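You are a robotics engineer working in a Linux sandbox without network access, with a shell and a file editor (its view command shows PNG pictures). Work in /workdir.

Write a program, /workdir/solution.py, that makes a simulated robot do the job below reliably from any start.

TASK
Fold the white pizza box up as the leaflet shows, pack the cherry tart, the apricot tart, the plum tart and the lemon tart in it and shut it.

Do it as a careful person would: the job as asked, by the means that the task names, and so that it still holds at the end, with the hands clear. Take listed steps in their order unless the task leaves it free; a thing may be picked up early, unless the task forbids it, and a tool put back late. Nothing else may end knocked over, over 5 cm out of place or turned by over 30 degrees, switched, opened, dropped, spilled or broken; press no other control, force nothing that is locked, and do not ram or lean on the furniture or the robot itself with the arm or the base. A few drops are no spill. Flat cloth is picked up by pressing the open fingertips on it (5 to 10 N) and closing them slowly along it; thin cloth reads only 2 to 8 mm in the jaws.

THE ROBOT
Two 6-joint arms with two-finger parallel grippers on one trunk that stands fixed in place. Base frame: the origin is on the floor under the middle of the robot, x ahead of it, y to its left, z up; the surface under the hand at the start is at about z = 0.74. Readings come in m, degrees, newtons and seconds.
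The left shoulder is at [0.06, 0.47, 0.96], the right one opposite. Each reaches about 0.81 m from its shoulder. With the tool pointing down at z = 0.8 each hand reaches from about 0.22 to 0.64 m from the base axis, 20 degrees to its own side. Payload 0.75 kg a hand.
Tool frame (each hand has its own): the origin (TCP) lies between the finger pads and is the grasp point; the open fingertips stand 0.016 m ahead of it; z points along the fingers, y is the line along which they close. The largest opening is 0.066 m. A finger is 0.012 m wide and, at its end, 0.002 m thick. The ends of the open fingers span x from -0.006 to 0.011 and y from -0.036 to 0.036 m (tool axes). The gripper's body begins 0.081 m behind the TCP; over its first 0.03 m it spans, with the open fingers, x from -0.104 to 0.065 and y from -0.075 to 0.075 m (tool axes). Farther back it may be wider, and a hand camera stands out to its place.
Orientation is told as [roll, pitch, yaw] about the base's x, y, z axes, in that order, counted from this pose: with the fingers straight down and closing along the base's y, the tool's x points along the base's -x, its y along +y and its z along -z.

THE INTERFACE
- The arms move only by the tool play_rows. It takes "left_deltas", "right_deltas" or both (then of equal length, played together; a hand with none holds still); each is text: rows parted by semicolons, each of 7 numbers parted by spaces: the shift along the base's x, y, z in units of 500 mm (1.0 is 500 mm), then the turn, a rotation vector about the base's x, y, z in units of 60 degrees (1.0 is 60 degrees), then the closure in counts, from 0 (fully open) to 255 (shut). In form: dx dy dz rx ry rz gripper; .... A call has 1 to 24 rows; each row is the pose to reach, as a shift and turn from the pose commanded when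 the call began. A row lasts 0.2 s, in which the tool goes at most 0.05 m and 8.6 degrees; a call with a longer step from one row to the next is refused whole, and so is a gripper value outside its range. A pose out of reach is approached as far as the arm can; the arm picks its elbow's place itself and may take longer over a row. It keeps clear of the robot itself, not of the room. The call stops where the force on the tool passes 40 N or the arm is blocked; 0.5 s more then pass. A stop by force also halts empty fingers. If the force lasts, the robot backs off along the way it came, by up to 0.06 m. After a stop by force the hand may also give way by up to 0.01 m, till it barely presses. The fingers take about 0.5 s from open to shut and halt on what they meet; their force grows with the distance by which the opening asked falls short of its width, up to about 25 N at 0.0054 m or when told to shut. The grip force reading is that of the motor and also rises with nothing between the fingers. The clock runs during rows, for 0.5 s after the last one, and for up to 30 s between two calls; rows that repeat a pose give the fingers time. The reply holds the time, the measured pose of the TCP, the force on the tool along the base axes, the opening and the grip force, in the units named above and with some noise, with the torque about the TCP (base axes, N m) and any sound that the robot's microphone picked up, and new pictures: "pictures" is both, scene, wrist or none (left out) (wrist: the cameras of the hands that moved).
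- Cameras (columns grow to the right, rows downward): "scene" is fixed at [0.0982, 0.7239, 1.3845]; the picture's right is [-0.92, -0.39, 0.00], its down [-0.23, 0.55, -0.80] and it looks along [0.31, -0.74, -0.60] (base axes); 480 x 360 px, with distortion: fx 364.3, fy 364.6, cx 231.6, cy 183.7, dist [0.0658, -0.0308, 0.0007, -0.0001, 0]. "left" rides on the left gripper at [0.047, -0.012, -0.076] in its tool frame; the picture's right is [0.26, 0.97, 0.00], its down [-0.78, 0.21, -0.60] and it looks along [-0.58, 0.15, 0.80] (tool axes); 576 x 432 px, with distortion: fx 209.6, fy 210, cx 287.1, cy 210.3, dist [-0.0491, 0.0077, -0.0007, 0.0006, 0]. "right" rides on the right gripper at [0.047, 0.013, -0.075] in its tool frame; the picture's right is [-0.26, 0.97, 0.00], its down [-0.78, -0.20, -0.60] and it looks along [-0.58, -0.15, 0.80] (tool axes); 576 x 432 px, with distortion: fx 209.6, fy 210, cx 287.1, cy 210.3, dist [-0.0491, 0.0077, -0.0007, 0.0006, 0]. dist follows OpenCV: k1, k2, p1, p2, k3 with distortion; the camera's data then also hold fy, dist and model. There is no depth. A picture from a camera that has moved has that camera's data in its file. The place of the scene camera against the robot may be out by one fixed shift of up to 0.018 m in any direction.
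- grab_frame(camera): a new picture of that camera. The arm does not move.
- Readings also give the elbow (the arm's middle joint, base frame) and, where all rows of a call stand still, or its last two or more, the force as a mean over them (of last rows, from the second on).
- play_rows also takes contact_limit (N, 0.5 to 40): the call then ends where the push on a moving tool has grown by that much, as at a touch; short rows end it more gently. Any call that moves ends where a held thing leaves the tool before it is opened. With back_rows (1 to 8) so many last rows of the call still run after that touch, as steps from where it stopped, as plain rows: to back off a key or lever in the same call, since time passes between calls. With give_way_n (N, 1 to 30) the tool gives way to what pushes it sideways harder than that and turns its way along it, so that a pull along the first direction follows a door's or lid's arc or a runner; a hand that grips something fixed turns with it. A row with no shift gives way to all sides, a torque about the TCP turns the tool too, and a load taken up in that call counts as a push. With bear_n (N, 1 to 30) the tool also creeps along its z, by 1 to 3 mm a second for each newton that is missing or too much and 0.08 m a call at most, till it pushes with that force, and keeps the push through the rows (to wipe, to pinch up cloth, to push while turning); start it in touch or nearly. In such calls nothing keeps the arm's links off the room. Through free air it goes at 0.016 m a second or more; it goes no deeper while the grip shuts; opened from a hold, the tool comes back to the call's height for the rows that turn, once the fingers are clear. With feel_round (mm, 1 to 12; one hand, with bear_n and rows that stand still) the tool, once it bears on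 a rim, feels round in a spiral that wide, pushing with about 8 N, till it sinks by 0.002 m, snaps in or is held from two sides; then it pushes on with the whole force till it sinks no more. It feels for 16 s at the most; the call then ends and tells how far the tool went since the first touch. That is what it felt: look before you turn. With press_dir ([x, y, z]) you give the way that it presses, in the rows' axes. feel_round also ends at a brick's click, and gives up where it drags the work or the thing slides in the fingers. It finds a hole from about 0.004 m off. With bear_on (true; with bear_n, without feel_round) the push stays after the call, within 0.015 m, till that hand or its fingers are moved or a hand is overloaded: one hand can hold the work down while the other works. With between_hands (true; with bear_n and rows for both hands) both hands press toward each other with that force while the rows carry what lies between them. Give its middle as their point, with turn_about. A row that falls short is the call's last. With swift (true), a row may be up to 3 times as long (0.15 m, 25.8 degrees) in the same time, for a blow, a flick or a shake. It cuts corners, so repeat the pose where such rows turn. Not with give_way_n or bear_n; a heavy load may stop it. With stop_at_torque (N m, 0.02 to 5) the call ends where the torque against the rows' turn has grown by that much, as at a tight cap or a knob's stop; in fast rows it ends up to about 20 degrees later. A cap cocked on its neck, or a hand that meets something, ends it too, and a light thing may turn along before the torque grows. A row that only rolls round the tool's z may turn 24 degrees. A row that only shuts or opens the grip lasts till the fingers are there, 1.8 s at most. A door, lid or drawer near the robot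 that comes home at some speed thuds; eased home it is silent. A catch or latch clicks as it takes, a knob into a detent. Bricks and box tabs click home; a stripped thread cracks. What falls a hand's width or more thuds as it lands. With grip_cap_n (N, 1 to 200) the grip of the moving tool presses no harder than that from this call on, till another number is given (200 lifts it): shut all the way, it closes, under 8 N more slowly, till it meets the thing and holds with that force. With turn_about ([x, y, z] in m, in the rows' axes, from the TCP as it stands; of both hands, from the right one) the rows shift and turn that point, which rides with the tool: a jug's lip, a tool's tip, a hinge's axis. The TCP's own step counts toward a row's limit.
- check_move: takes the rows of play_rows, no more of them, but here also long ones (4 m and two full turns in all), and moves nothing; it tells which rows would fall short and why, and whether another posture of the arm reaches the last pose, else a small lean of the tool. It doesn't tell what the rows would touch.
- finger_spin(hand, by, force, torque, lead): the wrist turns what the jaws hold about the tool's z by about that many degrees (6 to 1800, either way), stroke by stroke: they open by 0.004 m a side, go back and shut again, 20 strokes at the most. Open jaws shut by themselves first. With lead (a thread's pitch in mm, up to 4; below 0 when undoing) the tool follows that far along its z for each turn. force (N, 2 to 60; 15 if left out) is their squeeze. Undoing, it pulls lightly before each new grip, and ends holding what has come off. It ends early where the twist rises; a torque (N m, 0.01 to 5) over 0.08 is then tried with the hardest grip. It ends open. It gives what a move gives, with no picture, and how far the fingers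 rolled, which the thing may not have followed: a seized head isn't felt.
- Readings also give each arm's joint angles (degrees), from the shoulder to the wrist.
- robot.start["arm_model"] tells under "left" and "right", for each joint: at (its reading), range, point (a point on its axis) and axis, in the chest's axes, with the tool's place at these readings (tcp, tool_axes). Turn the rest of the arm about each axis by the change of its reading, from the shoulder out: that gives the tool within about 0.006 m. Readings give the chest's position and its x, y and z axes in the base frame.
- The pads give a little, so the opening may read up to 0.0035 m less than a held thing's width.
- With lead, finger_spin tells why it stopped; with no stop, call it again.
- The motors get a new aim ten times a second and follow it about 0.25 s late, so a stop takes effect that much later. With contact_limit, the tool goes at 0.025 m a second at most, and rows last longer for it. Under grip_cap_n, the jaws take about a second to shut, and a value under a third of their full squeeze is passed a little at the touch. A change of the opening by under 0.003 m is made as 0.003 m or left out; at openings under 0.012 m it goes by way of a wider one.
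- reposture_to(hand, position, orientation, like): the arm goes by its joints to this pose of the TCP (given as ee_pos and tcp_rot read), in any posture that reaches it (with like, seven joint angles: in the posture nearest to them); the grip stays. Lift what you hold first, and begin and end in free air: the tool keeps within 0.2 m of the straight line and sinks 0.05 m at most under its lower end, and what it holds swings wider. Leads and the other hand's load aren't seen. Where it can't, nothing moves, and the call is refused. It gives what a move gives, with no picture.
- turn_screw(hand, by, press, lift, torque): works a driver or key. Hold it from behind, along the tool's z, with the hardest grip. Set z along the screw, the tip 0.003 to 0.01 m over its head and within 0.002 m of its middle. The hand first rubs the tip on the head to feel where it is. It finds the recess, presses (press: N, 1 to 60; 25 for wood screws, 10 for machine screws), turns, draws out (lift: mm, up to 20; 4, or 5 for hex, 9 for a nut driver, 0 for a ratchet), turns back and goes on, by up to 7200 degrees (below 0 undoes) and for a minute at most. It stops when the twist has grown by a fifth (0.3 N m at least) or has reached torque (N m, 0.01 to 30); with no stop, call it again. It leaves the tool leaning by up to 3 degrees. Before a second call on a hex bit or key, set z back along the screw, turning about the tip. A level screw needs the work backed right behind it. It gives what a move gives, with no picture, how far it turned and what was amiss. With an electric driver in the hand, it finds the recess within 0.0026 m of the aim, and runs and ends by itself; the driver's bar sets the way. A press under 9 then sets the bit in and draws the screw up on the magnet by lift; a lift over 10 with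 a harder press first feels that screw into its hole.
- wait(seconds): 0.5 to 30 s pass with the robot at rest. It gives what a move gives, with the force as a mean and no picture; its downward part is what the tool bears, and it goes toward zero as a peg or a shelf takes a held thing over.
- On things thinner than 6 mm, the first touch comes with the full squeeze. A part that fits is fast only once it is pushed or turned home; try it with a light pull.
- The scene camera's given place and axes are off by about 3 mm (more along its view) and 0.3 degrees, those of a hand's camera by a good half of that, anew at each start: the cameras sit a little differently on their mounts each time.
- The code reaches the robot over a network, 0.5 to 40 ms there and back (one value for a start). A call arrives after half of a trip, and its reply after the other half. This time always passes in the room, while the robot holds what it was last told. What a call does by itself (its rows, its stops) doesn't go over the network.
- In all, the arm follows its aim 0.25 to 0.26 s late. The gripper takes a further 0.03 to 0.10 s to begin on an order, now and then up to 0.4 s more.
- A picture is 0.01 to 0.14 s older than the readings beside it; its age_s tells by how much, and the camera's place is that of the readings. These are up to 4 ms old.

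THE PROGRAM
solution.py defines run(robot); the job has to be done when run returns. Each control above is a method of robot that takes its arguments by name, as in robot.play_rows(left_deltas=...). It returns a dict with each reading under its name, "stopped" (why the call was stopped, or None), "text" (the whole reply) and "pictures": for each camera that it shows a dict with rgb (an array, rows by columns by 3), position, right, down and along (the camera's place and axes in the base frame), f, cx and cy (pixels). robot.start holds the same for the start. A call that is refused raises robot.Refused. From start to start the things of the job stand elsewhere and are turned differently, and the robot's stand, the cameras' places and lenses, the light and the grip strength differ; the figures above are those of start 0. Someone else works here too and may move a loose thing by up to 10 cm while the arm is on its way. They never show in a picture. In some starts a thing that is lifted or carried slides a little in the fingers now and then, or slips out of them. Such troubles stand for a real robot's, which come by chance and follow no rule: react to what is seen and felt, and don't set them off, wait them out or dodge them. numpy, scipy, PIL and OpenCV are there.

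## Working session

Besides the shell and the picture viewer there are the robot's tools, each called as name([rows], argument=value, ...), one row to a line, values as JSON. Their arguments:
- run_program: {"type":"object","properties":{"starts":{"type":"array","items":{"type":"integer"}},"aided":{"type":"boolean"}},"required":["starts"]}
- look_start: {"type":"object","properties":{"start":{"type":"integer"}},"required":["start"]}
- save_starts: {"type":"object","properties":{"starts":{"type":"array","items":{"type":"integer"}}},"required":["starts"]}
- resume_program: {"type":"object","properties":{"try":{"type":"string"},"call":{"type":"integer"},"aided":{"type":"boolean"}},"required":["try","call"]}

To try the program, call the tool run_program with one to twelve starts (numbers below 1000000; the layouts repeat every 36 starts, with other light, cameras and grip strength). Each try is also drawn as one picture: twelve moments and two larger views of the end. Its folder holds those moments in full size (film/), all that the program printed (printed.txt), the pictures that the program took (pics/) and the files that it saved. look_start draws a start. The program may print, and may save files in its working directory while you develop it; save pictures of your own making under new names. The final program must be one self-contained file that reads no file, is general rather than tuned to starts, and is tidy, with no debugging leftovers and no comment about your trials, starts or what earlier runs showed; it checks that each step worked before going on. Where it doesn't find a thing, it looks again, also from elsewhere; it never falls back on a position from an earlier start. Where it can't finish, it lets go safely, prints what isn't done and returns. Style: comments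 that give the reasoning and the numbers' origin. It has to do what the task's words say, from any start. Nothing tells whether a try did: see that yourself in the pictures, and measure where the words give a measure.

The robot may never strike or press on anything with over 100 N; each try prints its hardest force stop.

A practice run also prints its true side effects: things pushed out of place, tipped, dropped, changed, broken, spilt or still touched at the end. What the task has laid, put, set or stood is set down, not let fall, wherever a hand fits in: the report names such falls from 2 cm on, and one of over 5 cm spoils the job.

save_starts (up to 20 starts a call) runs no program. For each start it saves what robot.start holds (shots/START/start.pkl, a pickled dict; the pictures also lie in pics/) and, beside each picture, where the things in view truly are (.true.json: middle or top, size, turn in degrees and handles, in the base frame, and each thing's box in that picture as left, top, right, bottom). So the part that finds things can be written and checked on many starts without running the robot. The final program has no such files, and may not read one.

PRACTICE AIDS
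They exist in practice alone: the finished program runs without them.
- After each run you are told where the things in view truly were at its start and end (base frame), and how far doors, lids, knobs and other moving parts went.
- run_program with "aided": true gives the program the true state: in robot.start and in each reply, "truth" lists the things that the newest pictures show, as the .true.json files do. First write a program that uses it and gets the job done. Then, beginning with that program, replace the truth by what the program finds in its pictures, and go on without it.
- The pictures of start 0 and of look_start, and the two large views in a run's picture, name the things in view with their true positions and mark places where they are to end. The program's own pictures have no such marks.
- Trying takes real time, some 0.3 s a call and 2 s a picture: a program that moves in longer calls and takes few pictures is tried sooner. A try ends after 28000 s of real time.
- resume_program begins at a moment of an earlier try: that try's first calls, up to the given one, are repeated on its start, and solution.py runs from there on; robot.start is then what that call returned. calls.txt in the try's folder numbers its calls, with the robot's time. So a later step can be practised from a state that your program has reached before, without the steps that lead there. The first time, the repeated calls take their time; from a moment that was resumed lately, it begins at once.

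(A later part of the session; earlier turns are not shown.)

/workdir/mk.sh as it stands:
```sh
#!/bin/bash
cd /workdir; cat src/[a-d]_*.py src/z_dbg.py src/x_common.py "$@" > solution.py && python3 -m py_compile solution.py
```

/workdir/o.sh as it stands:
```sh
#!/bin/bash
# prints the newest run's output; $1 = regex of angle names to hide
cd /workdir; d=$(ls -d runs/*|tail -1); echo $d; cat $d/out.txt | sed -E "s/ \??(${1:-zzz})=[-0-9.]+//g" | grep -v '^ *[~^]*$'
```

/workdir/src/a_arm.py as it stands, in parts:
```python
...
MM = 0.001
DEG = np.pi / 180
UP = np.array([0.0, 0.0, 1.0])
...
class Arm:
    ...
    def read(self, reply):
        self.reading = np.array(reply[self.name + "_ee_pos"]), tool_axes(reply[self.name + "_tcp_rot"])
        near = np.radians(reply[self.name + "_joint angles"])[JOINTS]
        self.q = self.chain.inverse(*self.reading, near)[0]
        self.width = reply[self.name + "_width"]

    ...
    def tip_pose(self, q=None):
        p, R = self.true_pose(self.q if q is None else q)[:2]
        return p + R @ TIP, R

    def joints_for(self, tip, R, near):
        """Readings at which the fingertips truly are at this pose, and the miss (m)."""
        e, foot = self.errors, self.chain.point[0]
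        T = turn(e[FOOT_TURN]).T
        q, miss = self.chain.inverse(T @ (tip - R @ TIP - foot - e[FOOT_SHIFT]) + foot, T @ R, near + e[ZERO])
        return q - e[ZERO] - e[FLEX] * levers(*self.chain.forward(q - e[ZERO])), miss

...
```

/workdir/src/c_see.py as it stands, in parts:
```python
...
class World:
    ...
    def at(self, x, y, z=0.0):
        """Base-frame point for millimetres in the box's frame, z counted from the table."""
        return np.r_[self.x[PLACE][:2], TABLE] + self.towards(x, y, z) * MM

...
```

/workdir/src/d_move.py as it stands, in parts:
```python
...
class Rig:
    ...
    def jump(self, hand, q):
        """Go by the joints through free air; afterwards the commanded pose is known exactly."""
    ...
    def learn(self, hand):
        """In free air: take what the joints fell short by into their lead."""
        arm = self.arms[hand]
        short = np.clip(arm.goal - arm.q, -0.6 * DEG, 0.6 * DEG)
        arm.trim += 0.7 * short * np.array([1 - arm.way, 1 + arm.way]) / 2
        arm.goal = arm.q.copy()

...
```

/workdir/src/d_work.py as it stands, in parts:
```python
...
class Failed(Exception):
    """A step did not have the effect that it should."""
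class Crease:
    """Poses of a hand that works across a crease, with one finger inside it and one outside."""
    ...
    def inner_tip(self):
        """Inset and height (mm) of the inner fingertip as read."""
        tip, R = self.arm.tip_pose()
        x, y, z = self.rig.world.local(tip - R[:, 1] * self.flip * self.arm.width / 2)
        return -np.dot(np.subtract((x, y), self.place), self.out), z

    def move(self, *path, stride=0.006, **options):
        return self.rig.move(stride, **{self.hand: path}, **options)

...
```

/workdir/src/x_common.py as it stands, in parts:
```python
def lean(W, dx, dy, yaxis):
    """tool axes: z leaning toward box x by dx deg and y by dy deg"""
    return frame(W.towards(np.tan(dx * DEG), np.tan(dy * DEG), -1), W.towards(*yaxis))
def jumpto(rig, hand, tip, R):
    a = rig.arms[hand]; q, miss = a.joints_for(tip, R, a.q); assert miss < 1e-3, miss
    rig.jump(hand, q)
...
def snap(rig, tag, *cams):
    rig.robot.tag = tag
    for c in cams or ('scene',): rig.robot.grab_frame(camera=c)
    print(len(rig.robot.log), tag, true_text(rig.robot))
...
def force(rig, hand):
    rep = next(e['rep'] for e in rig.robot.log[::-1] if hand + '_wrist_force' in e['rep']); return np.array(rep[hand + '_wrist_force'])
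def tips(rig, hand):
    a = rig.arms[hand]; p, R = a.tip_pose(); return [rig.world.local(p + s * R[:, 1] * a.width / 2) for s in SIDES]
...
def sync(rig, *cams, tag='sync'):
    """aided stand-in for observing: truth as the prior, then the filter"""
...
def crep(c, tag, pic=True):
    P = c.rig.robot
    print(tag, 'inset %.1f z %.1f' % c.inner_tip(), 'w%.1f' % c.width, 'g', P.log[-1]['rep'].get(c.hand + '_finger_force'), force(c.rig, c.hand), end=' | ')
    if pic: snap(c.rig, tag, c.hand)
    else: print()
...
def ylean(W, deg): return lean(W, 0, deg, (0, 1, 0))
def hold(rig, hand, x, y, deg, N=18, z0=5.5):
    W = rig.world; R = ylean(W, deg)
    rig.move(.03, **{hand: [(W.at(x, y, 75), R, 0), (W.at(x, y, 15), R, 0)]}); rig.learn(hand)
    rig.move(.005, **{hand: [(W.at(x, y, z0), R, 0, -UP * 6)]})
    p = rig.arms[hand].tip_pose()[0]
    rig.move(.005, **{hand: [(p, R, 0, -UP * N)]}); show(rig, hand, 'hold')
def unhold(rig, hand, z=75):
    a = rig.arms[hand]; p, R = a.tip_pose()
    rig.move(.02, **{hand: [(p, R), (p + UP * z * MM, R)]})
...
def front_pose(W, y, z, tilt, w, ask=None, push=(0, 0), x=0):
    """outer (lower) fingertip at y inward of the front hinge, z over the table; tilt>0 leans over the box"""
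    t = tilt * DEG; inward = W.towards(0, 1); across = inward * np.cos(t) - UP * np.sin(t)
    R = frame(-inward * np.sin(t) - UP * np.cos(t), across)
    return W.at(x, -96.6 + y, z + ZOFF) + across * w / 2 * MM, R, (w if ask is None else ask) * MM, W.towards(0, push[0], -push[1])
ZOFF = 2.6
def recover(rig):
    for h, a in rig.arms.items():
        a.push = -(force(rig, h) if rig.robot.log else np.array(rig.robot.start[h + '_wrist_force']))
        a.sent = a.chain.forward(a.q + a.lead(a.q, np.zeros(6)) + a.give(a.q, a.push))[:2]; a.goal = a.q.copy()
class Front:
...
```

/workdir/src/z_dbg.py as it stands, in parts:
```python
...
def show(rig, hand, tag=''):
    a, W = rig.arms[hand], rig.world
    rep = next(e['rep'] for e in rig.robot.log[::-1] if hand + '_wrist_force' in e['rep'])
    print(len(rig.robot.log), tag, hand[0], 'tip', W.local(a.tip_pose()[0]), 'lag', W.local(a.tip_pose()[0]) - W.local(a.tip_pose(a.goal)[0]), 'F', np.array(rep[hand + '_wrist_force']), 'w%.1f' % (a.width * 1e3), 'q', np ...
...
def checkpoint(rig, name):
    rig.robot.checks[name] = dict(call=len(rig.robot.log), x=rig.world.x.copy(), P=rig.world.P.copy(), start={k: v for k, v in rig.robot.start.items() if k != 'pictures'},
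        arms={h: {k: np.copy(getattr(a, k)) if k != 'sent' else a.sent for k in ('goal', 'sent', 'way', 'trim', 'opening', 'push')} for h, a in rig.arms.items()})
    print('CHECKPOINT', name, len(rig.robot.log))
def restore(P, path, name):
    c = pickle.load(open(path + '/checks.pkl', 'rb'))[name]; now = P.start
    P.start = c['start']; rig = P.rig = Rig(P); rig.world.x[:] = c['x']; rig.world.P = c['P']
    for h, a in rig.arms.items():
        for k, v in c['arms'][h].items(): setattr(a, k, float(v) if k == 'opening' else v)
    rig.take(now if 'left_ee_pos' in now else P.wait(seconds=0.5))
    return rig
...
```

```bash
cd /workdir; cat > src/e32.py <<'E'
def experiment(P):
    rig = restore(P, '/workdir/runs/047_start8', 'pinched'); W = rig.world; a = rig.arms['right']
    recover(rig); unhold(rig, 'left', 70)
    o, i = tips(rig, 'right'); print(o, i)
    def pose(N, ask=0): return front_pose(W, o[1] + 96.6, o[2] - ZOFF, 0, 9, ask, (0, N))
    def go(tag, stride=.004, **kw):
        try: rig.move(stride, **kw)
        except Halted: recover(rig)
        print(tips(rig, 'right')[1], tips(rig, 'left')[0], '%.1f' % (a.width / MM), force(rig, 'right'), force(rig, 'left'), P.log[-1]['rep']['right_finger_force']); snap(rig, tag, 'right')
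    go('t0', right=[pose(3)], grip_cap_n=20)
    R = lean(W, 22, -35, (0, -1, 0))
    rig.move(.03, left=[(W.at(0, 120, 150), ylean(W, -30), 0)])
    jumpto(rig, 'left', W.at(-80, 0, 120), R)
    rig.move(.02, left=[(W.at(-72, -88, 75), R, 0)]); rig.learn('left'); show(rig, 'left')
    y = i[1] - 4
    for z, f in ((60, 0), (56, 6), (55, 14), (55, 22)):
        go('press', left=[(W.at(-72, y, z), R, 0, -UP * f)])
    snap(rig, 'press', 'left')
    checkpoint(rig, 'pressed')
    go('open', right=[pose(0, 13)] * 3, grip_cap_n=200)
    go('open', right=[pose(0, 20)] * 3)
    for f in (14, 8, 4, 0): go('ease', left=[(W.at(-72, y, 55), R, 0, -UP * f)])
E
./mk.sh src/e32.py
```

```text
(no output)
```

resume_program(try="047_start8", call=249, aided=true)

```text
start 8: the program ran to its end; ended at 320 s after 4 calls; force stops 0; side effects: tart box front is still touched; tart box inner is still touched; picture: runs/052_start8/film.png
truly, at the start (base frame, m): white pizza box middle [0.41, -0.125, 0.741], turned -2.0 degrees; cherry tart middle [0.361, 0.388, 0.751], turned -47.0 degrees; white pizza box inside top [0.41, -0.123, 0.743], turned -2.0 degrees; apricot tart middle [0.45, -0.415, 0.751], turned 57.0 degrees; plum tart middle [0.538, 0.393, 0.751], turned 169.0 degrees; lemon tart middle [0.56, -0.455, 0.751], turned -56.0 degrees; white pizza box inner wall middle [0.403, -0.3, 0.741], turned to 0.0 degrees (shut 90.0, open 0.0); white pizza box wall top middle [0.404, -0.273, 0.741], turned to -0.0 degrees (shut 90.0, open 0.0); white pizza box front wall middle [0.405, -0.246, 0.741], turned to -0.0 degrees (shut 90.0, open 0.0); white pizza box right front ear middle [0.52, -0.252, 0.741], turned to -0.0 degrees (shut 90.0, open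 0.0); white pizza box left front ear middle [0.289, -0.243, 0.741], turned to -0.0 degrees (shut 90.0, open 0.0); white pizza box left back ear middle [0.299, -0.001, 0.741], turned to 0.0 degrees (shut 90.0, open 0.0); white pizza box left lid wing middle [0.313, 0.118, 0.741], turned to 0.0 degrees (shut 90.0, open 0.0); white pizza box back wall middle [0.414, -0.004, 0.741], turned to -0.0 degrees (shut 90.0, open 0.0); white pizza box lid middle [0.418, 0.111, 0.741], turned to 0.0 degrees (shut 90.0, open 0.0); white pizza box right side middle [0.525, -0.129, 0.741], turned to 0.0 degrees (shut 90.0, open 0.0)
truly, at the end (base frame, m): white pizza box middle [0.406, -0.064, 0.742], turned 0.0 degrees; cherry tart middle [0.361, 0.388, 0.751], turned -47.0 degrees; white pizza box inside top [0.406, -0.062, 0.743], turned 0.0 degrees; apricot tart middle [0.45, -0.415, 0.751], turned 57.0 degrees; plum tart middle [0.538, 0.393, 0.751], turned 169.0 degrees; lemon tart middle [0.56, -0.455, 0.751], turned -56.0 degrees; white pizza box wall top middle [0.406, -0.157, 0.791], turned to 59.6 degrees (shut 90.0, open 0.0); white pizza box inner wall middle [0.406, -0.154, 0.769], turned to 119.8 degrees (shut 90.0, open 0.0); white pizza box front wall middle [0.406, -0.16, 0.766], turned to 90.5 degrees (shut 90.0, open 0.0); white pizza box right front ear middle [0.469, -0.157, 0.766], turned to 90.0 degrees (shut 90.0, open 0.0); white pizza box right side middle [0.498, -0.064, 0.766], turned to 88.9 degrees (shut 90.0, open 0.0); white pizza box left side middle [0.314, -0.064, 0.766], turned to 87.9 degrees (shut 90.0, open 0.0); white pizza box right back ear middle [0.473, 0.037, 0.767], turned to 73.1 degrees (shut 90.0, open 0.0); white pizza box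 left back ear middle [0.34, 0.037, 0.767], turned to 74.7 degrees (shut 90.0, open 0.0); white pizza box back wall middle [0.406, 0.057, 0.742], turned to -0.5 degrees (shut 90.0, open 0.0); white pizza box lid middle [0.406, 0.173, 0.742], turned to 0.0 degrees (shut 90.0, open 0.0)
truly, parts that move: white pizza box inner wall turns from 90 (shut) to 0 (open) degrees: 0 at the start, 0 to 121.4 on the way, 119.8 at the end; white pizza box wall top turns from 90 (shut) to 0 (open) degrees: -0 at the start, -0 to 59.6 on the way, 59.6 at the end; white pizza box front wall turns from 90 (shut) to 0 (open) degrees: -0 at the start, -0 to 90.6 on the way, 90.5 at the end; white pizza box right front ear turns from 90 (shut) to 0 (open) degrees: -0 at the start, -0 to 90 on the way, 90 at the end; white pizza box left front ear turns from 90 (shut) to 0 (open) degrees: -0 at the start, -0 to -0 on the way, -0 at the end; white pizza box left back ear turns from 90 (shut) to 0 (open) degrees: 0 at the start, 0 to 74.7 on the way, 74.7 at the end; white pizza box left lid wing turns from 90 (shut) to 0 (open) degrees: 0 at the start, 0 to 0 on the way, 0 at the end; white pizza box back wall turns from 90 (shut) to 0 (open) degrees: -0 at the start, -0.5 to -0 on the way, -0.5 at the end
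```

```bash
cd /workdir; ./o.sh 'flap|wing.|be.'
```

```text
runs/052_start8
[  2.6 -95.1  28.9] [  2.5 -85.7  27.4]
[  1.9 -86.9  27.2] [103.   48.1 126.7] 8.1 [ 5.7  7.4 11.3] [ 3.7 -3.3 -2. ] 17.5
3 t0 box(406.0 -64.0 742.0 y0.0 t0.0) front=90.5 top=59.2 inner=120.2 back=-0.5 side+=88.9 fe+=90.0 side-=87.8
Traceback (most recent call last):
  File "solution.py", line 781, in run
    try: experiment(P)
  File "solution.py", line 948, in experiment
    jumpto(rig, 'left', W.at(-80, 0, 120), R)
  File "solution.py", line 790, in jumpto
    a = rig.arms[hand]; q, miss = a.joints_for(tip, R, a.q); assert miss < 1e-3, miss
AssertionError: 0.23262132596162577
```

```bash
cd /workdir; python3 - <<'E'
import re
s=open('src/x_common.py').read()
s=s.replace("""    a = rig.arms[hand]; q, miss = a.joints_for(tip, R, a.q); assert miss < 1e-3, miss
    rig.jump(hand, q)""","""    a = rig.arms[hand]; found = []
    for roll in (a.q[5] / DEG, -120, 0, 120):
        for q4 in (a.q[3], 0):
            seed = a.q.copy(); seed[5] = roll * DEG; seed[3] = q4
            q, miss = a.joints_for(tip, R, seed)
            if miss < 1e-3: found.append((np.abs(q - a.q).sum(), q))
    q = min(found, key=lambda f: f[0])[1]
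    rig.jump(hand, q)""")
open('src/x_common.py','w').write(s)
E
./mk.sh src/e32.py
```

```text
(no output)
```

resume_program(try="047_start8", call=249, aided=true)

```text
start 8: the program ran to its end; ended at 338 s after 27 calls; force stops 0; side effects: tart box roll is still touched; tart box inner is still touched; picture: runs/053_start8/film.png
truly, at the start (base frame, m): white pizza box middle [0.41, -0.125, 0.741], turned -2.0 degrees; cherry tart middle [0.361, 0.388, 0.751], turned -47.0 degrees; white pizza box inside top [0.41, -0.123, 0.743], turned -2.0 degrees; apricot tart middle [0.45, -0.415, 0.751], turned 57.0 degrees; plum tart middle [0.538, 0.393, 0.751], turned 169.0 degrees; lemon tart middle [0.56, -0.455, 0.751], turned -56.0 degrees; white pizza box inner wall middle [0.403, -0.3, 0.741], turned to 0.0 degrees (shut 90.0, open 0.0); white pizza box wall top middle [0.404, -0.273, 0.741], turned to -0.0 degrees (shut 90.0, open 0.0); white pizza box front wall middle [0.405, -0.246, 0.741], turned to -0.0 degrees (shut 90.0, open 0.0); white pizza box right front ear middle [0.52, -0.252, 0.741], turned to -0.0 degrees (shut 90.0, open 0.0); white pizza box left front ear middle [0.289, -0.243, 0.741], turned to -0.0 degrees (shut 90.0, open 0.0); white pizza box left back ear middle [0.299, -0.001, 0.741], turned to 0.0 degrees (shut 90.0, open 0.0); white pizza box left lid wing middle [0.313, 0.118, 0.741], turned to 0.0 degrees (shut 90.0, open 0.0); white pizza box back wall middle [0.414, -0.004, 0.741], turned to -0.0 degrees (shut 90.0, open 0.0); white pizza box lid middle [0.418, 0.111, 0.741], turned to 0.0 degrees (shut 90.0, open 0.0); white pizza box right side middle [0.525, -0.129, 0.741], turned to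 0.0 degrees (shut 90.0, open 0.0)
truly, at the end (base frame, m): white pizza box middle [0.407, -0.066, 0.742], turned -1.0 degrees; cherry tart middle [0.361, 0.388, 0.751], turned -47.0 degrees; white pizza box inside top [0.407, -0.064, 0.744], turned -1.0 degrees; apricot tart middle [0.45, -0.415, 0.751], turned 57.0 degrees; plum tart middle [0.538, 0.393, 0.751], turned 169.0 degrees; lemon tart middle [0.56, -0.455, 0.751], turned -56.0 degrees; white pizza box inner wall middle [0.405, -0.152, 0.771], turned to 105.1 degrees (shut 90.0, open 0.0); white pizza box front wall middle [0.405, -0.162, 0.767], turned to 89.9 degrees (shut 90.0, open 0.0); white pizza box wall top middle [0.405, -0.159, 0.793], turned to 64.3 degrees (shut 90.0, open 0.0); white pizza box left side middle [0.315, -0.063, 0.767], turned to 88.1 degrees (shut 90.0, open 0.0); white pizza box right side middle [0.499, -0.068, 0.766], turned to 88.1 degrees (shut 90.0, open 0.0); white pizza box left back ear middle [0.343, 0.036, 0.767], turned to 74.7 degrees (shut 90.0, open 0.0); white pizza box right back ear middle [0.476, 0.034, 0.766], turned to 73.0 degrees (shut 90.0, open 0.0); white pizza box back wall middle [0.41, 0.055, 0.742], turned to 0.3 degrees (shut 90.0, open 0.0); white pizza box lid middle [0.413, 0.17, 0.742], turned to 0.1 degrees (shut 90.0, open 0.0); white pizza box left lid wing middle [0.307, 0.176, 0.742], turned to 0.2 degrees (shut 90.0, open 0.0)
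truly, parts that move: white pizza box inner wall turns from 90 (shut) to 0 (open) degrees: 0 at the start, 0 to 121.4 on the way, 105.1 at the end; white pizza box wall top turns from 90 (shut) to 0 (open) degrees: -0 at the start, -0 to 67.2 on the way, 64.3 at the end; white pizza box front wall turns from 90 (shut) to 0 (open) degrees: -0 at the start, -0 to 90.6 on the way, 89.9 at the end; white pizza box right front ear turns from 90 (shut) to 0 (open) degrees: -0 at the start, -0 to 90 on the way, 90 at the end; white pizza box left front ear turns from 90 (shut) to 0 (open) degrees: -0 at the start, -0 to -0 on the way, -0 at the end; white pizza box left back ear turns from 90 (shut) to 0 (open) degrees: 0 at the start, 0 to 74.7 on the way, 74.7 at the end; white pizza box left lid wing turns from 90 (shut) to 0 (open) degrees: 0 at the start, 0 to 0.2 on the way, 0.2 at the end; white pizza box back wall turns from 90 (shut) to 0 (open) degrees: -0 at the start, -0.5 to 0.3 on the way, 0.3 at the end
```

```bash
cd /workdir; ./o.sh 'flap|wing.|be.'
```

```text
runs/053_start8
[  2.6 -95.1  28.9] [  2.5 -85.7  27.4]
[  1.9 -86.9  27.2] [103.   48.1 126.7] 8.1 [ 5.7  7.4 11.3] [ 3.7 -3.3 -2. ] 17.5
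3 t0 box(406.0 -64.0 742.0 y0.0 t0.0) front=90.5 top=59.2 inner=120.2 back=-0.5 side+=88.9 fe+=90.0 side-=87.8
6  l tip [-72.8 -88.6  71. ] lag [0. 0. 0.] F [-1.8  6.7 -2.6] w0.0 q [  66.   51.   64.   -4.   29. -111.]
[  1.8 -87.2  27.1] [-72.  -91.4  59.5] 8.1 [ 4.5  5.1 10.5] [-0.2 -0.4 -2.4] 17.4
8 press box(406.0 -64.0 742.0 y0.0 t0.0) front=90.5 top=59.8 inner=119.7 back=-0.5 side+=88.9 fe+=90.0 side-=87.9
[  1.8 -87.1  27.1] [-71.3 -91.1  55.3] 8.1 [ 3.2  5.5 10.4] [ 2.4 -5.5  2. ] 17.2
10 press box(406.0 -64.0 742.0 y0.0 t0.0) front=90.5 top=59.8 inner=119.6 side+=88.9 fe+=90.0 side-=87.9
[  1.7 -86.9  27. ] [-71.3 -91.2  54.7] 8.4 [ 3.   5.3 10. ] [-4.   8.8 10.2] 17.1
12 press box(406.0 -64.0 741.0 y0.0 t0.0) front=90.5 top=60.3 inner=119.1 side+=88.9 fe+=90.0 side-=88.0
[  1.7 -87.   26.8] [-71.1 -90.8  54.6] 8.4 [2.2 5.  9.4] [-3.4  7.8 16.6] 17.5
14 press box(407.0 -64.0 741.0 y0.0 t0.0) front=90.5 top=62.1 inner=117.5 side+=88.9 fe+=90.0 side-=88.0
15 press box(407.0 -64.0 741.0 y0.0 t0.0) front=90.5 top=62.1 inner=117.5 side+=88.9 ?fe+=90.0 side-=88.0
CHECKPOINT pressed 15
[  1.9 -84.2  26.8] [-71.5 -90.6  54.3] 13.6 [2.5 3.6 3.4] [-3.   7.6 18.1] 1.1
17 open box(407.0 -64.0 742.0 y0.0 t0.0) front=90.6 top=65.7 inner=108.7 side+=88.8 ?fe+=90.0 side-=88.2
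[  1.9 -82.1  26.2] [-71.3 -90.2  54. ] 19.8 [4.4 4.7 3.9] [-2.9  5.6 18.9] 0.9
19 open box(407.0 -64.0 742.0 y-1.0 t0.0) front=90.5 top=67.2 inner=102.9 side+=88.6 ?fe+=90.0 side-=88.2
[  1.6 -82.4  26. ] [-71.6 -90.7  54.2] 19.8 [4.7 5.8 3.4] [-1.8  3.3 12.2] 1.0
21 ease box(407.0 -64.0 742.0 y-1.0 t0.0) front=90.1 top=67.1 inner=103.0 side+=88.2 ?fe+=90.0 side-=88.2
[  1.3 -82.6  25.9] [-71.9 -90.5  54.3] 19.8 [5.  6.  3.3] [  4.5 -11.2   6.1] 1.0
23 ease box(407.0 -64.0 741.0 y-1.0 t0.0) front=90.4 top=66.5 inner=104.1 side+=88.2 ?fe+=90.0 side-=88.2
[  0.9 -82.7  25.7] [-72.4 -90.7  54.3] 19.8 [4.1 5.8 3. ] [ 2.5 -8.2  1.3] 1.0
25 ease box(407.0 -64.0 741.0 y-1.0 t0.0) front=90.4 top=65.8 inner=105.0 side+=88.2 ?fe+=90.0 side-=88.2
[  0.7 -82.8  25.1] [-73.3 -91.3  56.4] 19.8 [2.4 4.3 2.7] [-7.6 15.9 -1.3] 1.3
27 ease box(407.0 -66.0 742.0 y-1.0 t0.0) front=89.9 top=64.3 inner=105.1 back=0.3 side+=88.1 ?fe+=90.0 side-=88.1
```

```bash
cd /workdir; cat > src/e33.py <<'E'
def experiment(P):
    rig = restore(P, '/workdir/runs/053_start8', 'pressed'); W = rig.world; a = rig.arms['right']
    o, i = tips(rig, 'right'); print(o, i)
    def pose(N, ask=0): return front_pose(W, 1.0, o[2] - ZOFF, 0, 9, ask, (0, N))
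    def go(tag, stride=.004, **kw):
        try: rig.move(stride, **kw)
        except Halted: recover(rig)
        print(tips(rig, 'right')[1], tips(rig, 'left')[0], '%.1f' % (a.width / MM), force(rig, 'right'), force(rig, 'left'), P.log[-1]['rep']['right_finger_force']); snap(rig, tag, 'right')
    go('open', right=[pose(0, 16)] * 3, grip_cap_n=200)
    p, R = rig.arms['left'].tip_pose()
    go('harder', left=[(p, R, 0, -UP * 28)])
    for cap in (6, 8, 10, 12, 14, 17, 20, 25): go(f'cap{cap}', right=[pose(0, 0)] * 4, grip_cap_n=cap)
    checkpoint(rig, 'closed')
    go('open', right=[pose(0, 24)] * 3, grip_cap_n=200)
    go('ease', left=[(p, R, 0), (p + UP * .02, R, 0)])
E
./mk.sh src/e33.py
```

```text
(no output)
```

resume_program(try="053_start8", call=264, aided=true)

```text
start 8: the program ran to its end; ended at 353 s after 24 calls; force stops 0; side effects: tart box is still touched; tart box roll is still touched; tart box inner is still touched; picture: runs/054_start8/film.png
truly, at the start (base frame, m): white pizza box middle [0.41, -0.125, 0.741], turned -2.0 degrees; cherry tart middle [0.361, 0.388, 0.751], turned -47.0 degrees; white pizza box inside top [0.41, -0.123, 0.743], turned -2.0 degrees; apricot tart middle [0.45, -0.415, 0.751], turned 57.0 degrees; plum tart middle [0.538, 0.393, 0.751], turned 169.0 degrees; lemon tart middle [0.56, -0.455, 0.751], turned -56.0 degrees; white pizza box inner wall middle [0.403, -0.3, 0.741], turned to 0.0 degrees (shut 90.0, open 0.0); white pizza box wall top middle [0.404, -0.273, 0.741], turned to -0.0 degrees (shut 90.0, open 0.0); white pizza box front wall middle [0.405, -0.246, 0.741], turned to -0.0 degrees (shut 90.0, open 0.0); white pizza box right front ear middle [0.52,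 -0.252, 0.741], turned to -0.0 degrees (shut 90.0, open 0.0); white pizza box left front ear middle [0.289, -0.243, 0.741], turned to -0.0 degrees (shut 90.0, open 0.0); white pizza box left back ear middle [0.299, -0.001, 0.741], turned to 0.0 degrees (shut 90.0, open 0.0); white pizza box left lid wing middle [0.313, 0.118, 0.741], turned to 0.0 degrees (shut 90.0, open 0.0); white pizza box back wall middle [0.414, -0.004, 0.741], turned to -0.0 degrees (shut 90.0, open 0.0); white pizza box lid middle [0.418, 0.111, 0.741], turned to 0.0 degrees (shut 90.0, open 0.0); white pizza box right side middle [0.525, -0.129, 0.741], turned to 0.0 degrees (shut 90.0, open 0.0)
truly, at the end (base frame, m): white pizza box middle [0.411, -0.069, 0.748], turned -4.0 degrees; cherry tart middle [0.361, 0.388, 0.751], turned -47.0 degrees; white pizza box inside top [0.411, -0.067, 0.749], turned -4.0 degrees; apricot tart middle [0.45, -0.415, 0.751], turned 57.0 degrees; plum tart middle [0.538, 0.393, 0.751], turned 169.0 degrees; lemon tart middle [0.56, -0.455, 0.751], turned -56.0 degrees; white pizza box front wall middle [0.405, -0.164, 0.776], turned to 89.7 degrees (shut 90.0, open 0.0); white pizza box inner wall middle [0.406, -0.155, 0.779], turned to 108.7 degrees (shut 90.0, open 0.0); white pizza box wall top middle [0.406, -0.16, 0.801], turned to 63.2 degrees (shut 90.0, open 0.0); white pizza box left side middle [0.319, -0.062, 0.773], turned to 88.0 degrees (shut 90.0, open 0.0); white pizza box right side middle [0.503, -0.074, 0.77], turned to 88.0 degrees (shut 90.0, open 0.0); white pizza box left back ear middle [0.351, 0.037, 0.769], turned to 74.7 degrees (shut 90.0, open 0.0); white pizza box right back ear middle [0.484, 0.029, 0.767], turned to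 73.0 degrees (shut 90.0, open 0.0); white pizza box back wall middle [0.418, 0.052, 0.743], turned to 2.0 degrees (shut 90.0, open 0.0); white pizza box lid middle [0.426, 0.167, 0.743], turned to 0.8 degrees (shut 90.0, open 0.0); white pizza box left lid wing middle [0.32, 0.177, 0.745], turned to 0.2 degrees (shut 90.0, open 0.0)
truly, parts that move: white pizza box inner wall turns from 90 (shut) to 0 (open) degrees: 0 at the start, 0 to 121.4 on the way, 108.7 at the end; white pizza box wall top turns from 90 (shut) to 0 (open) degrees: -0 at the start, -0 to 70.3 on the way, 63.2 at the end; white pizza box front wall turns from 90 (shut) to 0 (open) degrees: -0 at the start, -0 to 90.6 on the way, 89.7 at the end; white pizza box right front ear turns from 90 (shut) to 0 (open) degrees: -0 at the start, -0 to 90 on the way, 90 at the end; white pizza box left front ear turns from 90 (shut) to 0 (open) degrees: -0 at the start, -0 to -0 on the way, -0 at the end; white pizza box left back ear turns from 90 (shut) to 0 (open) degrees: 0 at the start, 0 to 74.7 on the way, 74.7 at the end; white pizza box left lid wing turns from 90 (shut) to 0 (open) degrees: 0 at the start, 0 to 0.2 on the way, 0.2 at the end; white pizza box back wall turns from 90 (shut) to 0 (open) degrees: -0 at the start, -0.5 to 2 on the way, 2 at the end
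```

```bash
cd /workdir; ./o.sh 'flap|wing.|be.'
```

```text
runs/054_start8
[  1.6 -95.4  27. ] [  1.6 -87.   26.9]
[ -2.9 -87.   14.6] [-71.2 -90.1  53.9] 17.0 [ 1.   1.5 -4.4] [-3.8  7.9 18.2] 1.1
2 open box(407.0 -64.0 742.0 y0.0 t0.0) front=90.5 top=68.0 inner=111.9 side+=88.9 side-=88.3
[ -3.1 -87.5  14.8] [-71.2 -90.1  53.8] 16.7 [ 0.8  1.8 -3.4] [  6.3 -16.4  25. ] 0.9
4 harder box(407.0 -65.0 742.0 y-1.0 t0.0) front=90.5 top=68.4 inner=111.6 side+=88.8 side-=88.3
[ -3.7 -91.3  15.1] [-71.7 -90.6  53.9] 9.0 [4.3 6.8 0.4] [  5.8 -16.2  25.7] 6.6
6 cap6 box(411.0 -68.0 742.0 y-3.0 t0.0) front=90.5 top=68.7 inner=111.2 side+=88.7 side-=88.3
[ -3.8 -91.3  14.9] [-71.8 -90.6  53.9] 9.0 [ 3.1  6.8 -0.8] [  5.3 -14.7  26.2] 6.4
8 cap8 box(411.0 -68.0 742.0 y-3.0 t0.0) front=90.5 top=68.8 inner=111.2 side+=88.7 side-=88.3
[ -3.9 -91.4  14.9] [-71.9 -90.5  53.9] 9.0 [4.6 6.9 0.6] [  4.6 -14.   25.3] 8.8
10 cap10 box(410.0 -68.0 742.0 y-3.0 t0.0) front=90.5 top=69.0 inner=111.0 side+=88.7 side-=88.3
[ -4.  -91.5  14.9] [-72.  -90.5  53.9] 8.7 [ 6.5  7.3 -0.2] [  4.3 -11.3  25.8] 11.6
12 cap12 box(410.0 -69.0 742.0 y-3.0 t0.0) front=90.5 top=69.3 inner=110.7 side+=88.7 side-=88.3
[ -4.1 -91.6  14.9] [-72.  -90.5  53.9] 8.7 [4.7 6.5 0.9] [  3.8 -11.3  26. ] 12.2
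14 cap14 box(410.0 -69.0 742.0 y-3.0 t0.0) front=90.5 top=69.3 inner=110.7 side+=88.7 side-=88.3
[ -4.2 -91.6  15. ] [-72.1 -90.4  53.9] 8.7 [-1.2  3.3 -0.6] [  3.2 -10.9  26.9] 15.3
16 cap17 box(410.0 -69.0 742.0 y-3.0 t0.0) front=90.5 top=69.3 inner=110.7 side+=88.7 side-=88.3
[ -4.2 -91.5  15. ] [-72.2 -90.4  53.8] 8.7 [0.9 4.3 0.1] [ 3.  -9.5 26.3] 18.5
18 cap20 box(410.0 -69.0 742.0 y-3.0 t0.0) front=90.5 top=69.5 inner=110.6 side+=88.7 side-=88.3
[ -4.2 -91.9  15.1] [-72.2 -90.4  53.8] 8.4 [0.7 3.4 0.4] [ 2.9 -8.4 25.9] 31.5
20 cap25 box(410.0 -69.0 742.0 y-3.0 t0.0) front=90.4 top=69.6 inner=110.4 side+=88.7 side-=88.3
CHECKPOINT closed 20
[ -2.2 -85.8  14.9] [-72.1 -90.2  53.7] 24.5 [ 0.2  1.2 -1.9] [ 2.8 -8.4 25.9] 0.2
22 open box(410.0 -68.0 742.0 y-3.0 t0.0) front=90.5 top=70.3 inner=108.4 side+=88.4 side-=88.4
[ -2.8 -84.7  15.3] [-72.8 -89.5  65.7] 24.5 [-0.9 -1.1 -1.5] [-2.8  7.9 -5. ] 0.3
24 ease box(411.0 -69.0 748.0 y-4.0 t3.0) front=89.7 top=63.2 inner=108.7 back=2.0 lid=0.8 side+=88.0 side-=88.0
```

```bash
cd /workdir; cat > src/e34.py <<'E'
def experiment(P):
    rig = restore(P, '/workdir/runs/037_start8', 'ears'); W = rig.world
    rig.move(left=[(W.at(0, 220, 130), ylean(W, -30), 0)])
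    c = Crease(rig, 'right', (0, -144.6), (0, -1), -1); c.level = 5.5
    c.move(c.pose(0, 66, 66, rise=80, inset=8), c.pose(0, 66, 66, rise=25, inset=8), stride=.03); rig.learn('right'); sync(rig, 'right')
    D = 7.5; L = 54.4 + D; t = -np.degrees(2.4 / L)
    c.move(c.pose(t, L, 66, inset=D, rise=8), c.pose(t, L, 66, inset=D), c.pose(t, L, 66, 6, D), stride=.004)
    c.level = c.inner_tip()[1]; crep(c, 'touch', False)
    c.move(*[c.pose(t, L, L, 6, D)] * 2)
    d = c.inner_tip()[0]
    c.move(c.pose(t, L, L, 22, d))
    c.move(*[c.pose(t, L, 0, 22, d)] * 5, grip_cap_n=10); crep(c, 'pinch', False)
    for tilt, cap, N in ((13, 10, 22), (22, 10, 22), (30, 10, 21), (38, 10, 20), (45, 10, 19), (52, 10, 18)):
        c.move(c.pose(tilt, c.width, 0, N, d), stride=.005, grip_cap_n=cap); crep(c, f'a{tilt}')
        if c.width < L - 22: raise Failed('slipped')
    checkpoint(rig, 'bite1')
E
./mk.sh src/e34.py
```

```text
(no output)
```

resume_program(try="037_start8", call=144, aided=true)

```text
start 8: the program ran to its end; ended at 225 s after 16 calls; force stops 1, the hardest at 40 N; side effects: none; picture: runs/055_start8/film.png
truly, at the start (base frame, m): white pizza box middle [0.41, -0.125, 0.741], turned -2.0 degrees; cherry tart middle [0.361, 0.388, 0.751], turned -47.0 degrees; white pizza box inside top [0.41, -0.123, 0.743], turned -2.0 degrees; apricot tart middle [0.45, -0.415, 0.751], turned 57.0 degrees; plum tart middle [0.538, 0.393, 0.751], turned 169.0 degrees; lemon tart middle [0.56, -0.455, 0.751], turned -56.0 degrees; white pizza box inner wall middle [0.403, -0.3, 0.741], turned to 0.0 degrees (shut 90.0, open 0.0); white pizza box wall top middle [0.404, -0.273, 0.741], turned to -0.0 degrees (shut 90.0, open 0.0);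 white pizza box front wall middle [0.405, -0.246, 0.741], turned to -0.0 degrees (shut 90.0, open 0.0); white pizza box right front ear middle [0.52, -0.252, 0.741], turned to -0.0 degrees (shut 90.0, open 0.0); white pizza box left front ear middle [0.289, -0.243, 0.741], turned to -0.0 degrees (shut 90.0, open 0.0); white pizza box left back ear middle [0.299, -0.001, 0.741], turned to 0.0 degrees (shut 90.0, open 0.0); white pizza box left lid wing middle [0.313, 0.118, 0.741], turned to 0.0 degrees (shut 90.0, open 0.0); white pizza box back wall middle [0.414, -0.004, 0.741], turned to -0.0 degrees (shut 90.0, open 0.0); white pizza box lid middle [0.418, 0.111, 0.741], turned to 0.0 degrees (shut 90.0, open 0.0); white pizza box right side middle [0.525, -0.129, 0.741], turned to 0.0 degrees (shut 90.0, open 0.0)
truly, at the end (base frame, m): white pizza box middle [0.407, -0.059, 0.741], turned 0.0 degrees; cherry tart middle [0.361, 0.388, 0.751], turned -47.0 degrees; white pizza box inside top [0.407, -0.057, 0.743], turned 0.0 degrees; apricot tart middle [0.45, -0.415, 0.751], turned 57.0 degrees; plum tart middle [0.538, 0.393, 0.751], turned 169.0 degrees; lemon tart middle [0.56, -0.455, 0.751], turned -56.0 degrees; white pizza box wall top middle [0.408, -0.207, 0.742], turned to 10.0 degrees (shut 90.0, open 0.0); white pizza box inner wall middle [0.408, -0.233, 0.75], turned to 7.5 degrees (shut 90.0, open 0.0); white pizza box front wall middle [0.408, -0.179, 0.742], turned to 0.0 degrees (shut 90.0, open 0.0); white pizza box right front ear middle [0.478, -0.16, 0.772], turned to 73.0 degrees (shut 90.0, open 0.0); white pizza box left front ear middle [0.337, -0.16, 0.772], turned to 75.0 degrees (shut 90.0, open 0.0); white pizza box lid middle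 [0.406, 0.178, 0.741], turned to 0.0 degrees (shut 90.0, open 0.0); white pizza box back wall middle [0.406, 0.062, 0.741], turned to -0.0 degrees (shut 90.0, open 0.0); white pizza box right lid wing middle [0.512, 0.181, 0.742], turned to 0.3 degrees (shut 90.0, open 0.0); white pizza box left lid wing middle [0.3, 0.18, 0.742], turned to 0.2 degrees (shut 90.0, open 0.0); white pizza box right back ear middle [0.479, 0.043, 0.771], turned to 73.4 degrees (shut 90.0, open 0.0)
truly, parts that move: white pizza box inner wall turns from 90 (shut) to 0 (open) degrees: 0 at the start, 0 to 20.4 on the way, 7.5 at the end; white pizza box wall top turns from 90 (shut) to 0 (open) degrees: -0 at the start, -0 to 29.3 on the way, 10 at the end; white pizza box front wall turns from 90 (shut) to 0 (open) degrees: -0 at the start, -0.2 to 0.1 on the way, 0 at the end; white pizza box right front ear turns from 90 (shut) to 0 (open) degrees: -0 at the start, -0 to 73.1 on the way, 73 at the end; white pizza box left front ear turns from 90 (shut) to 0 (open) degrees: -0 at the start, -0 to 75.1 on the way, 75 at the end; white pizza box left back ear turns from 90 (shut) to 0 (open) degrees: 0 at the start, 0 to 75.2 on the way, 75.2 at the end; white pizza box left lid wing turns from 90 (shut) to 0 (open) degrees: 0 at the start, 0 to 0.2 on the way, 0.2 at the end; white pizza box back wall turns from 90 (shut) to 0 (open) degrees: -0 at the start, -0 to -0 on the way, -0 at the end
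```

```bash
cd /workdir; ./o.sh 'flap|wing.|be.|fe.|side.'
```

```text
runs/055_start8
3 sync q0.76 off [-1.2  6.4] yaw0.3 box(407.0 -63.0 741.0 y0.0 t0.0) top=1.0
touch inset 8.0 z 5.1 w66.0 g 0.0 [-7.8 -6.   2.1] | 
pinch inset 6.5 z 4.9 w60.8 g 8.6 [-0.2 -0.9 16.3] | 
a13 inset 6.1 z 5.3 w59.8 g 8.6 [-6.  -4.1 20.8] | 9 a13 box(407.0 -64.0 741.0 y0.0 t0.0) top=10.4 inner=9.9
a22 inset 6.7 z 5.5 w58.9 g 8.8 [ 6.1  7.1 22.7] | 11 a22 box(407.0 -64.0 741.0 y0.0 t0.0) top=16.7 inner=14.9
a30 inset 6.1 z 6.1 w57.3 g 7.8 [-2.7 -0.3 21.1] | 13 a30 box(407.0 -64.0 741.0 y0.0 t0.0) top=25.2 inner=15.0
a38 inset 5.0 z 6.2 w55.2 g 7.7 [-5.  -5.8 21.2] | 15 a38 box(407.0 -64.0 741.0 y0.0 t0.0) top=29.3 inner=20.4
16 STOPPED stopped in row 5 (right hand): the force on the tool passed its limit at 40 N (the readings are from after the stop); the commanded pose is now the measured one
Traceback (most recent call last):
  File "solution.py", line 781, in run
    try: experiment(P)
  File "solution.py", line 955, in experiment
    c.move(c.pose(tilt, c.width, 0, N, d), stride=.005, grip_cap_n=cap); crep(c, f'a{tilt}')
  File "solution.py", line 716, in move
    return self.rig.move(stride, **{self.hand: path}, **options)
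  File "solution.py", line 671, in move
    return self.play({hand: self.track(hand, path, stride) for hand, path in paths.items() if path}, **options)
  File "solution.py", line 649, in play
    raise Halted(reply["stopped"] or "out of reach")
<run_path>.Halted: stopped in row 5 (right hand): the force on the tool passed its limit at 40 N (the readings are from after the stop); the commanded pose is now the measured one
```

```bash
cd /workdir; cat > src/e35.py <<'E'
def experiment(P):
    rig = restore(P, '/workdir/runs/037_start8', 'ears'); W = rig.world
    rig.move(left=[(W.at(0, 220, 130), ylean(W, -30), 0)])
    c = Crease(rig, 'right', (0, -144.6), (0, -1), -1); c.level = 5.5
    c.move(c.pose(0, 66, 66, rise=80, inset=8), c.pose(0, 66, 66, rise=25, inset=8), stride=.03); rig.learn('right'); sync(rig, 'right')
    D = 7.5; L = 54.4 + D; t = -np.degrees(2.4 / L)
    c.move(c.pose(t, L, 66, inset=D, rise=8), c.pose(t, L, 66, inset=D), c.pose(t, L, 66, 6, D), stride=.004)
    c.level = c.inner_tip()[1]; crep(c, 'touch', False)
    c.move(*[c.pose(t, L, L, 6, D)] * 2)
    d = c.inner_tip()[0]
    c.move(c.pose(t, L, L, 20, d))
    c.move(*[c.pose(t, L, 0, 20, d)] * 5, grip_cap_n=10); crep(c, 'pinch', False)
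    c.move(c.pose(20, c.width - 1.5, 0, 19, d), c.pose(35, c.width - 4, 0, 16, d), stride=.005); crep(c, 'a35')
    w = c.width
    c.move(c.pose(14, w + 3, 0, 10, d), c.pose(14, w + 3, 66, 4, d), c.pose(14, 66, 66, 0, d, 3), c.pose(0, 66, 66, 0, d, 60), stride=.01); crep(c, 'rest')
    hold(rig, 'left', 0, 30, -30, 20); sync(rig, 'right', 'left')
    checkpoint(rig, 'bitten')
    F = Front(rig); F.bias[0] = -1.5
    rig.move(.02, right=[front_pose(W, -120, 70, -20, 30), front_pose(W, -116, 20, -55, 30)], grip_cap_n=200); rig.learn('right')
    F.go('low', [(-114, 6, -55, 30)], gain=(.8, .8))
    F.go('in', [(-112, 5, -55, 30), (-94, 5, -55, 30)], gain=(.8, .5))
    F.go('up', [(-75, 14, -55, 30, None, (1, -1.5)), (-52, 19, -52, 30, None, (2, -2))], gain=(.8, .5), pic=True)
    F.go('tips', [(-44, 17, -50, 16, None, (1, -2))], gain=(.8, .5), pic=True)
    F.go('clamp', [(-43.5, 17, -50, 2, 0, (0, -2))] * 3, gain=(0, 0), pic=True)
    checkpoint(rig, 'clamp'); print(F.bias)
    F.go('r-20', [(-46, 11, -20, 2, 0, (-1, 3))], gain=(0, 0))
    F.go('r10', [(-48.5, 5, 10, 2, 0, (0, 5))], gain=(0, 0))
    F.go('r35', [(-48.5, 4, 35, 2, 0, (0, 7))], gain=(0, 0), pic=True)
    F.go('back', [(-48.5, 4, -10, 2, 0, (0, 3))], gain=(0, 0))
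    checkpoint(rig, 'creased')
    F.go('open', [(-48.5, 6, -10, 2, 20, (0, 0))] * 2 + [(-60, 80, -10, 2, 20, (0, 0))], gain=(0, 0))
E
./mk.sh src/e35.py
```

```text
(no output)
```

resume_program(try="037_start8", call=144, aided=true)

```text
start 8: the program ran to its end; ended at 253 s after 41 calls; force stops 0; side effects: tart box is still touched; picture: runs/056_start8/film.png
truly, at the start (base frame, m): white pizza box middle [0.41, -0.125, 0.741], turned -2.0 degrees; cherry tart middle [0.361, 0.388, 0.751], turned -47.0 degrees; white pizza box inside top [0.41, -0.123, 0.743], turned -2.0 degrees; apricot tart middle [0.45, -0.415, 0.751], turned 57.0 degrees; plum tart middle [0.538, 0.393, 0.751], turned 169.0 degrees; lemon tart middle [0.56, -0.455, 0.751], turned -56.0 degrees; white pizza box inner wall middle [0.403, -0.3, 0.741], turned to 0.0 degrees (shut 90.0, open 0.0); white pizza box wall top middle [0.404, -0.273, 0.741], turned to -0.0 degrees (shut 90.0, open 0.0); white pizza box front wall middle [0.405, -0.246, 0.741], turned to -0.0 degrees (shut 90.0, open 0.0); white pizza box right front ear middle [0.52, -0.252, 0.741], turned to -0.0 degrees (shut 90.0, open 0.0); white pizza box left front ear middle [0.289, -0.243, 0.741], turned to -0.0 degrees (shut 90.0, open 0.0); white pizza box left back ear middle [0.299, -0.001, 0.741], turned to 0.0 degrees (shut 90.0, open 0.0); white pizza box left lid wing middle [0.313, 0.118, 0.741], turned to 0.0 degrees (shut 90.0, open 0.0); white pizza box back wall middle [0.414, -0.004, 0.741], turned to -0.0 degrees (shut 90.0, open 0.0); white pizza box lid middle [0.418, 0.111, 0.741], turned to 0.0 degrees (shut 90.0, open 0.0); white pizza box right side middle [0.525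, -0.129, 0.741], turned to 0.0 degrees (shut 90.0, open 0.0)
truly, at the end (base frame, m): white pizza box middle [0.41, -0.055, 0.741], turned 1.0 degrees; cherry tart middle [0.361, 0.388, 0.751], turned -47.0 degrees; white pizza box inside top [0.41, -0.054, 0.743], turned 1.0 degrees; apricot tart middle [0.451, -0.415, 0.751], turned 57.0 degrees; plum tart middle [0.538, 0.393, 0.751], turned 169.0 degrees; lemon tart middle [0.56, -0.455, 0.751], turned -56.0 degrees; white pizza box inner wall middle [0.412, -0.208, 0.779], turned to 7.7 degrees (shut 90.0, open 0.0); white pizza box wall top middle [0.412, -0.201, 0.753], turned to 58.9 degrees (shut 90.0, open 0.0); white pizza box back wall middle [0.408, 0.065, 0.741], turned to 0.1 degrees (shut 90.0, open 0.0); white pizza box front wall middle [0.411, -0.176, 0.745], turned to 9.3 degrees (shut 90.0, open 0.0); white pizza box left back ear middle [0.336, 0.044, 0.771], turned to 75.0 degrees (shut 90.0, open 0.0); white pizza box left side middle [0.312, -0.057, 0.765], turned to 74.8 degrees (shut 90.0, open 0.0); white pizza box right back ear middle [0.481, 0.047, 0.771], turned to 73.3 degrees (shut 90.0, open 0.0); white pizza box right side middle [0.508, -0.054, 0.765], turned to 75.0 degrees (shut 90.0, open 0.0); white pizza box right front ear middle [0.482, -0.156, 0.772], turned to 73.7 degrees (shut 90.0, open 0.0); white pizza box left front ear middle [0.341, -0.157, 0.772], turned to 74.9 degrees (shut 90.0, open 0.0)
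truly, parts that move: white pizza box inner wall turns from 90 (shut) to 0 (open) degrees: 0 at the start, 0 to 14.3 on the way, 7.7 at the end; white pizza box wall top turns from 90 (shut) to 0 (open) degrees: -0 at the start, -0 to 112.7 on the way, 58.9 at the end; white pizza box front wall turns from 90 (shut) to 0 (open) degrees: -0 at the start, -0.1 to 26.6 on the way, 9.3 at the end; white pizza box right front ear turns from 90 (shut) to 0 (open) degrees: -0 at the start, -0 to 73.8 on the way, 73.7 at the end; white pizza box left front ear turns from 90 (shut) to 0 (open) degrees: -0 at the start, -0 to 75.1 on the way, 74.9 at the end; white pizza box left back ear turns from 90 (shut) to 0 (open) degrees: 0 at the start, 0 to 75.2 on the way, 75 at the end; white pizza box left lid wing turns from 90 (shut) to 0 (open) degrees: 0 at the start, 0 to 0.2 on the way, 0.2 at the end; white pizza box back wall turns from 90 (shut) to 0 (open) degrees: -0 at the start, -0 to 0.2 on the way, 0.1 at the end
```

```bash
cd /workdir; ./o.sh 'flap|wing.|be.|fe.|side.'
```

```text
runs/056_start8
3 sync q0.78 off [-1.2  6.4] yaw0.3 box(407.0 -63.0 741.0 y0.0 t0.0) top=1.0
touch inset 7.6 z 5.1 w66.0 g 0.0 [-2.8 -3.4  3.5] | 
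pinch inset 6.0 z 4.8 w60.8 g 8.7 [ 1.1  0.9 17.4] | 
a35 inset 3.3 z 6.4 w51.2 g 0.1 [-3.7 -2.5 13.4] | 9 a35 box(407.0 -62.0 742.0 y0.0 t0.0) top=5.5 inner=10.4
rest inset 6.6 z 64.4 w66.0 g 0.0 [ 6.9  6.8 -1.5] | 11 rest box(410.0 -55.0 742.0 y1.0 t0.0) top=4.5 inner=7.6
14 hold l tip [-0.1 31.1  5. ] lag [ 0.2  0.3 -0.2] F [-2.5  0.9 18.7] w0.0 q [46. 53. 71. 38. 40. 27.]
16 sync q0.67 off [-0.1  5.6] yaw0.9 box(410.0 -56.0 741.0 y1.0 t0.0) top=4.5 inner=7.6
CHECKPOINT bitten 16
low e [1.1 0.7] bias [-0.6  0.6] w30.1 [-0.6 -0.9 -1.8] g 0.1 | 19 low box(410.0 -56.0 741.0 y1.0 t0.0) top=4.5 inner=7.6
in e [ 0.5 -0.4] bias [-0.2  0.4] w30.1 [ 3.  -0.4 -2.3] g 0.4 | 21 in box(410.0 -56.0 741.0 y1.0 t0.0) top=4.6 inner=7.6
up e [3.3 1.9] bias [2.4 1.3] w30.7 [ 5.9 -3.9 -6.6] g 1.9 | 24 up box(410.0 -56.0 741.0 y1.0 t0.0) front=15.3 top=10.3 inner=12.3
tips e [ 1.2 -0.1] bias [3.3 1.3] w16.1 [ 3.4 -3.4 -3.1] g 1.8 | 27 tips box(410.0 -56.0 741.0 y1.0 t0.0) front=22.2 top=8.8 inner=10.0
clamp e [-1.7 -3.5] bias [3.3 1.3] w2.5 [-1.  -3.5 -1.9] g 30.9 | 30 clamp box(410.0 -56.0 741.0 y1.0 t0.0) front=26.6 top=12.7 inner=7.0
CHECKPOINT clamp 30
[3.3 1.3]
r-20 e [ 1.  -2.2] bias [3.3 1.3] w3.4 [-2.4 -5.3  3.2] g 31.4 | 32 r-20 box(410.0 -55.0 741.0 y1.0 t0.0) front=15.8 top=53.8 inner=7.9
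r10 e [ 0.4 -0.7] bias [3.3 1.3] w2.5 [ 0.7 -3.   3. ] g 30.7 | 34 r10 box(410.0 -55.0 741.0 y1.0 t0.0) front=3.1 top=95.0 inner=6.8
r35 e [-0.4 -0.7] bias [3.3 1.3] w2.5 [14.3 14.7  4.3] g 30.9 | 37 r35 box(410.0 -55.0 741.0 y1.0 t0.0) top=112.7 inner=14.3
back e [1.4 0. ] bias [3.3 1.3] w2.2 [9.3 1.6 3.2] g 31.2 | 39 back box(410.0 -55.0 741.0 y1.0 t0.0) top=75.9 inner=7.2
CHECKPOINT creased 39
open e [ 3.8 -1.5] bias [3.3 1.3] w20.1 [ 6.4  4.7 -0.1] g 0.0 | 41 open box(410.0 -55.0 741.0 y1.0 t0.0) front=9.3 top=58.9 inner=7.7
```

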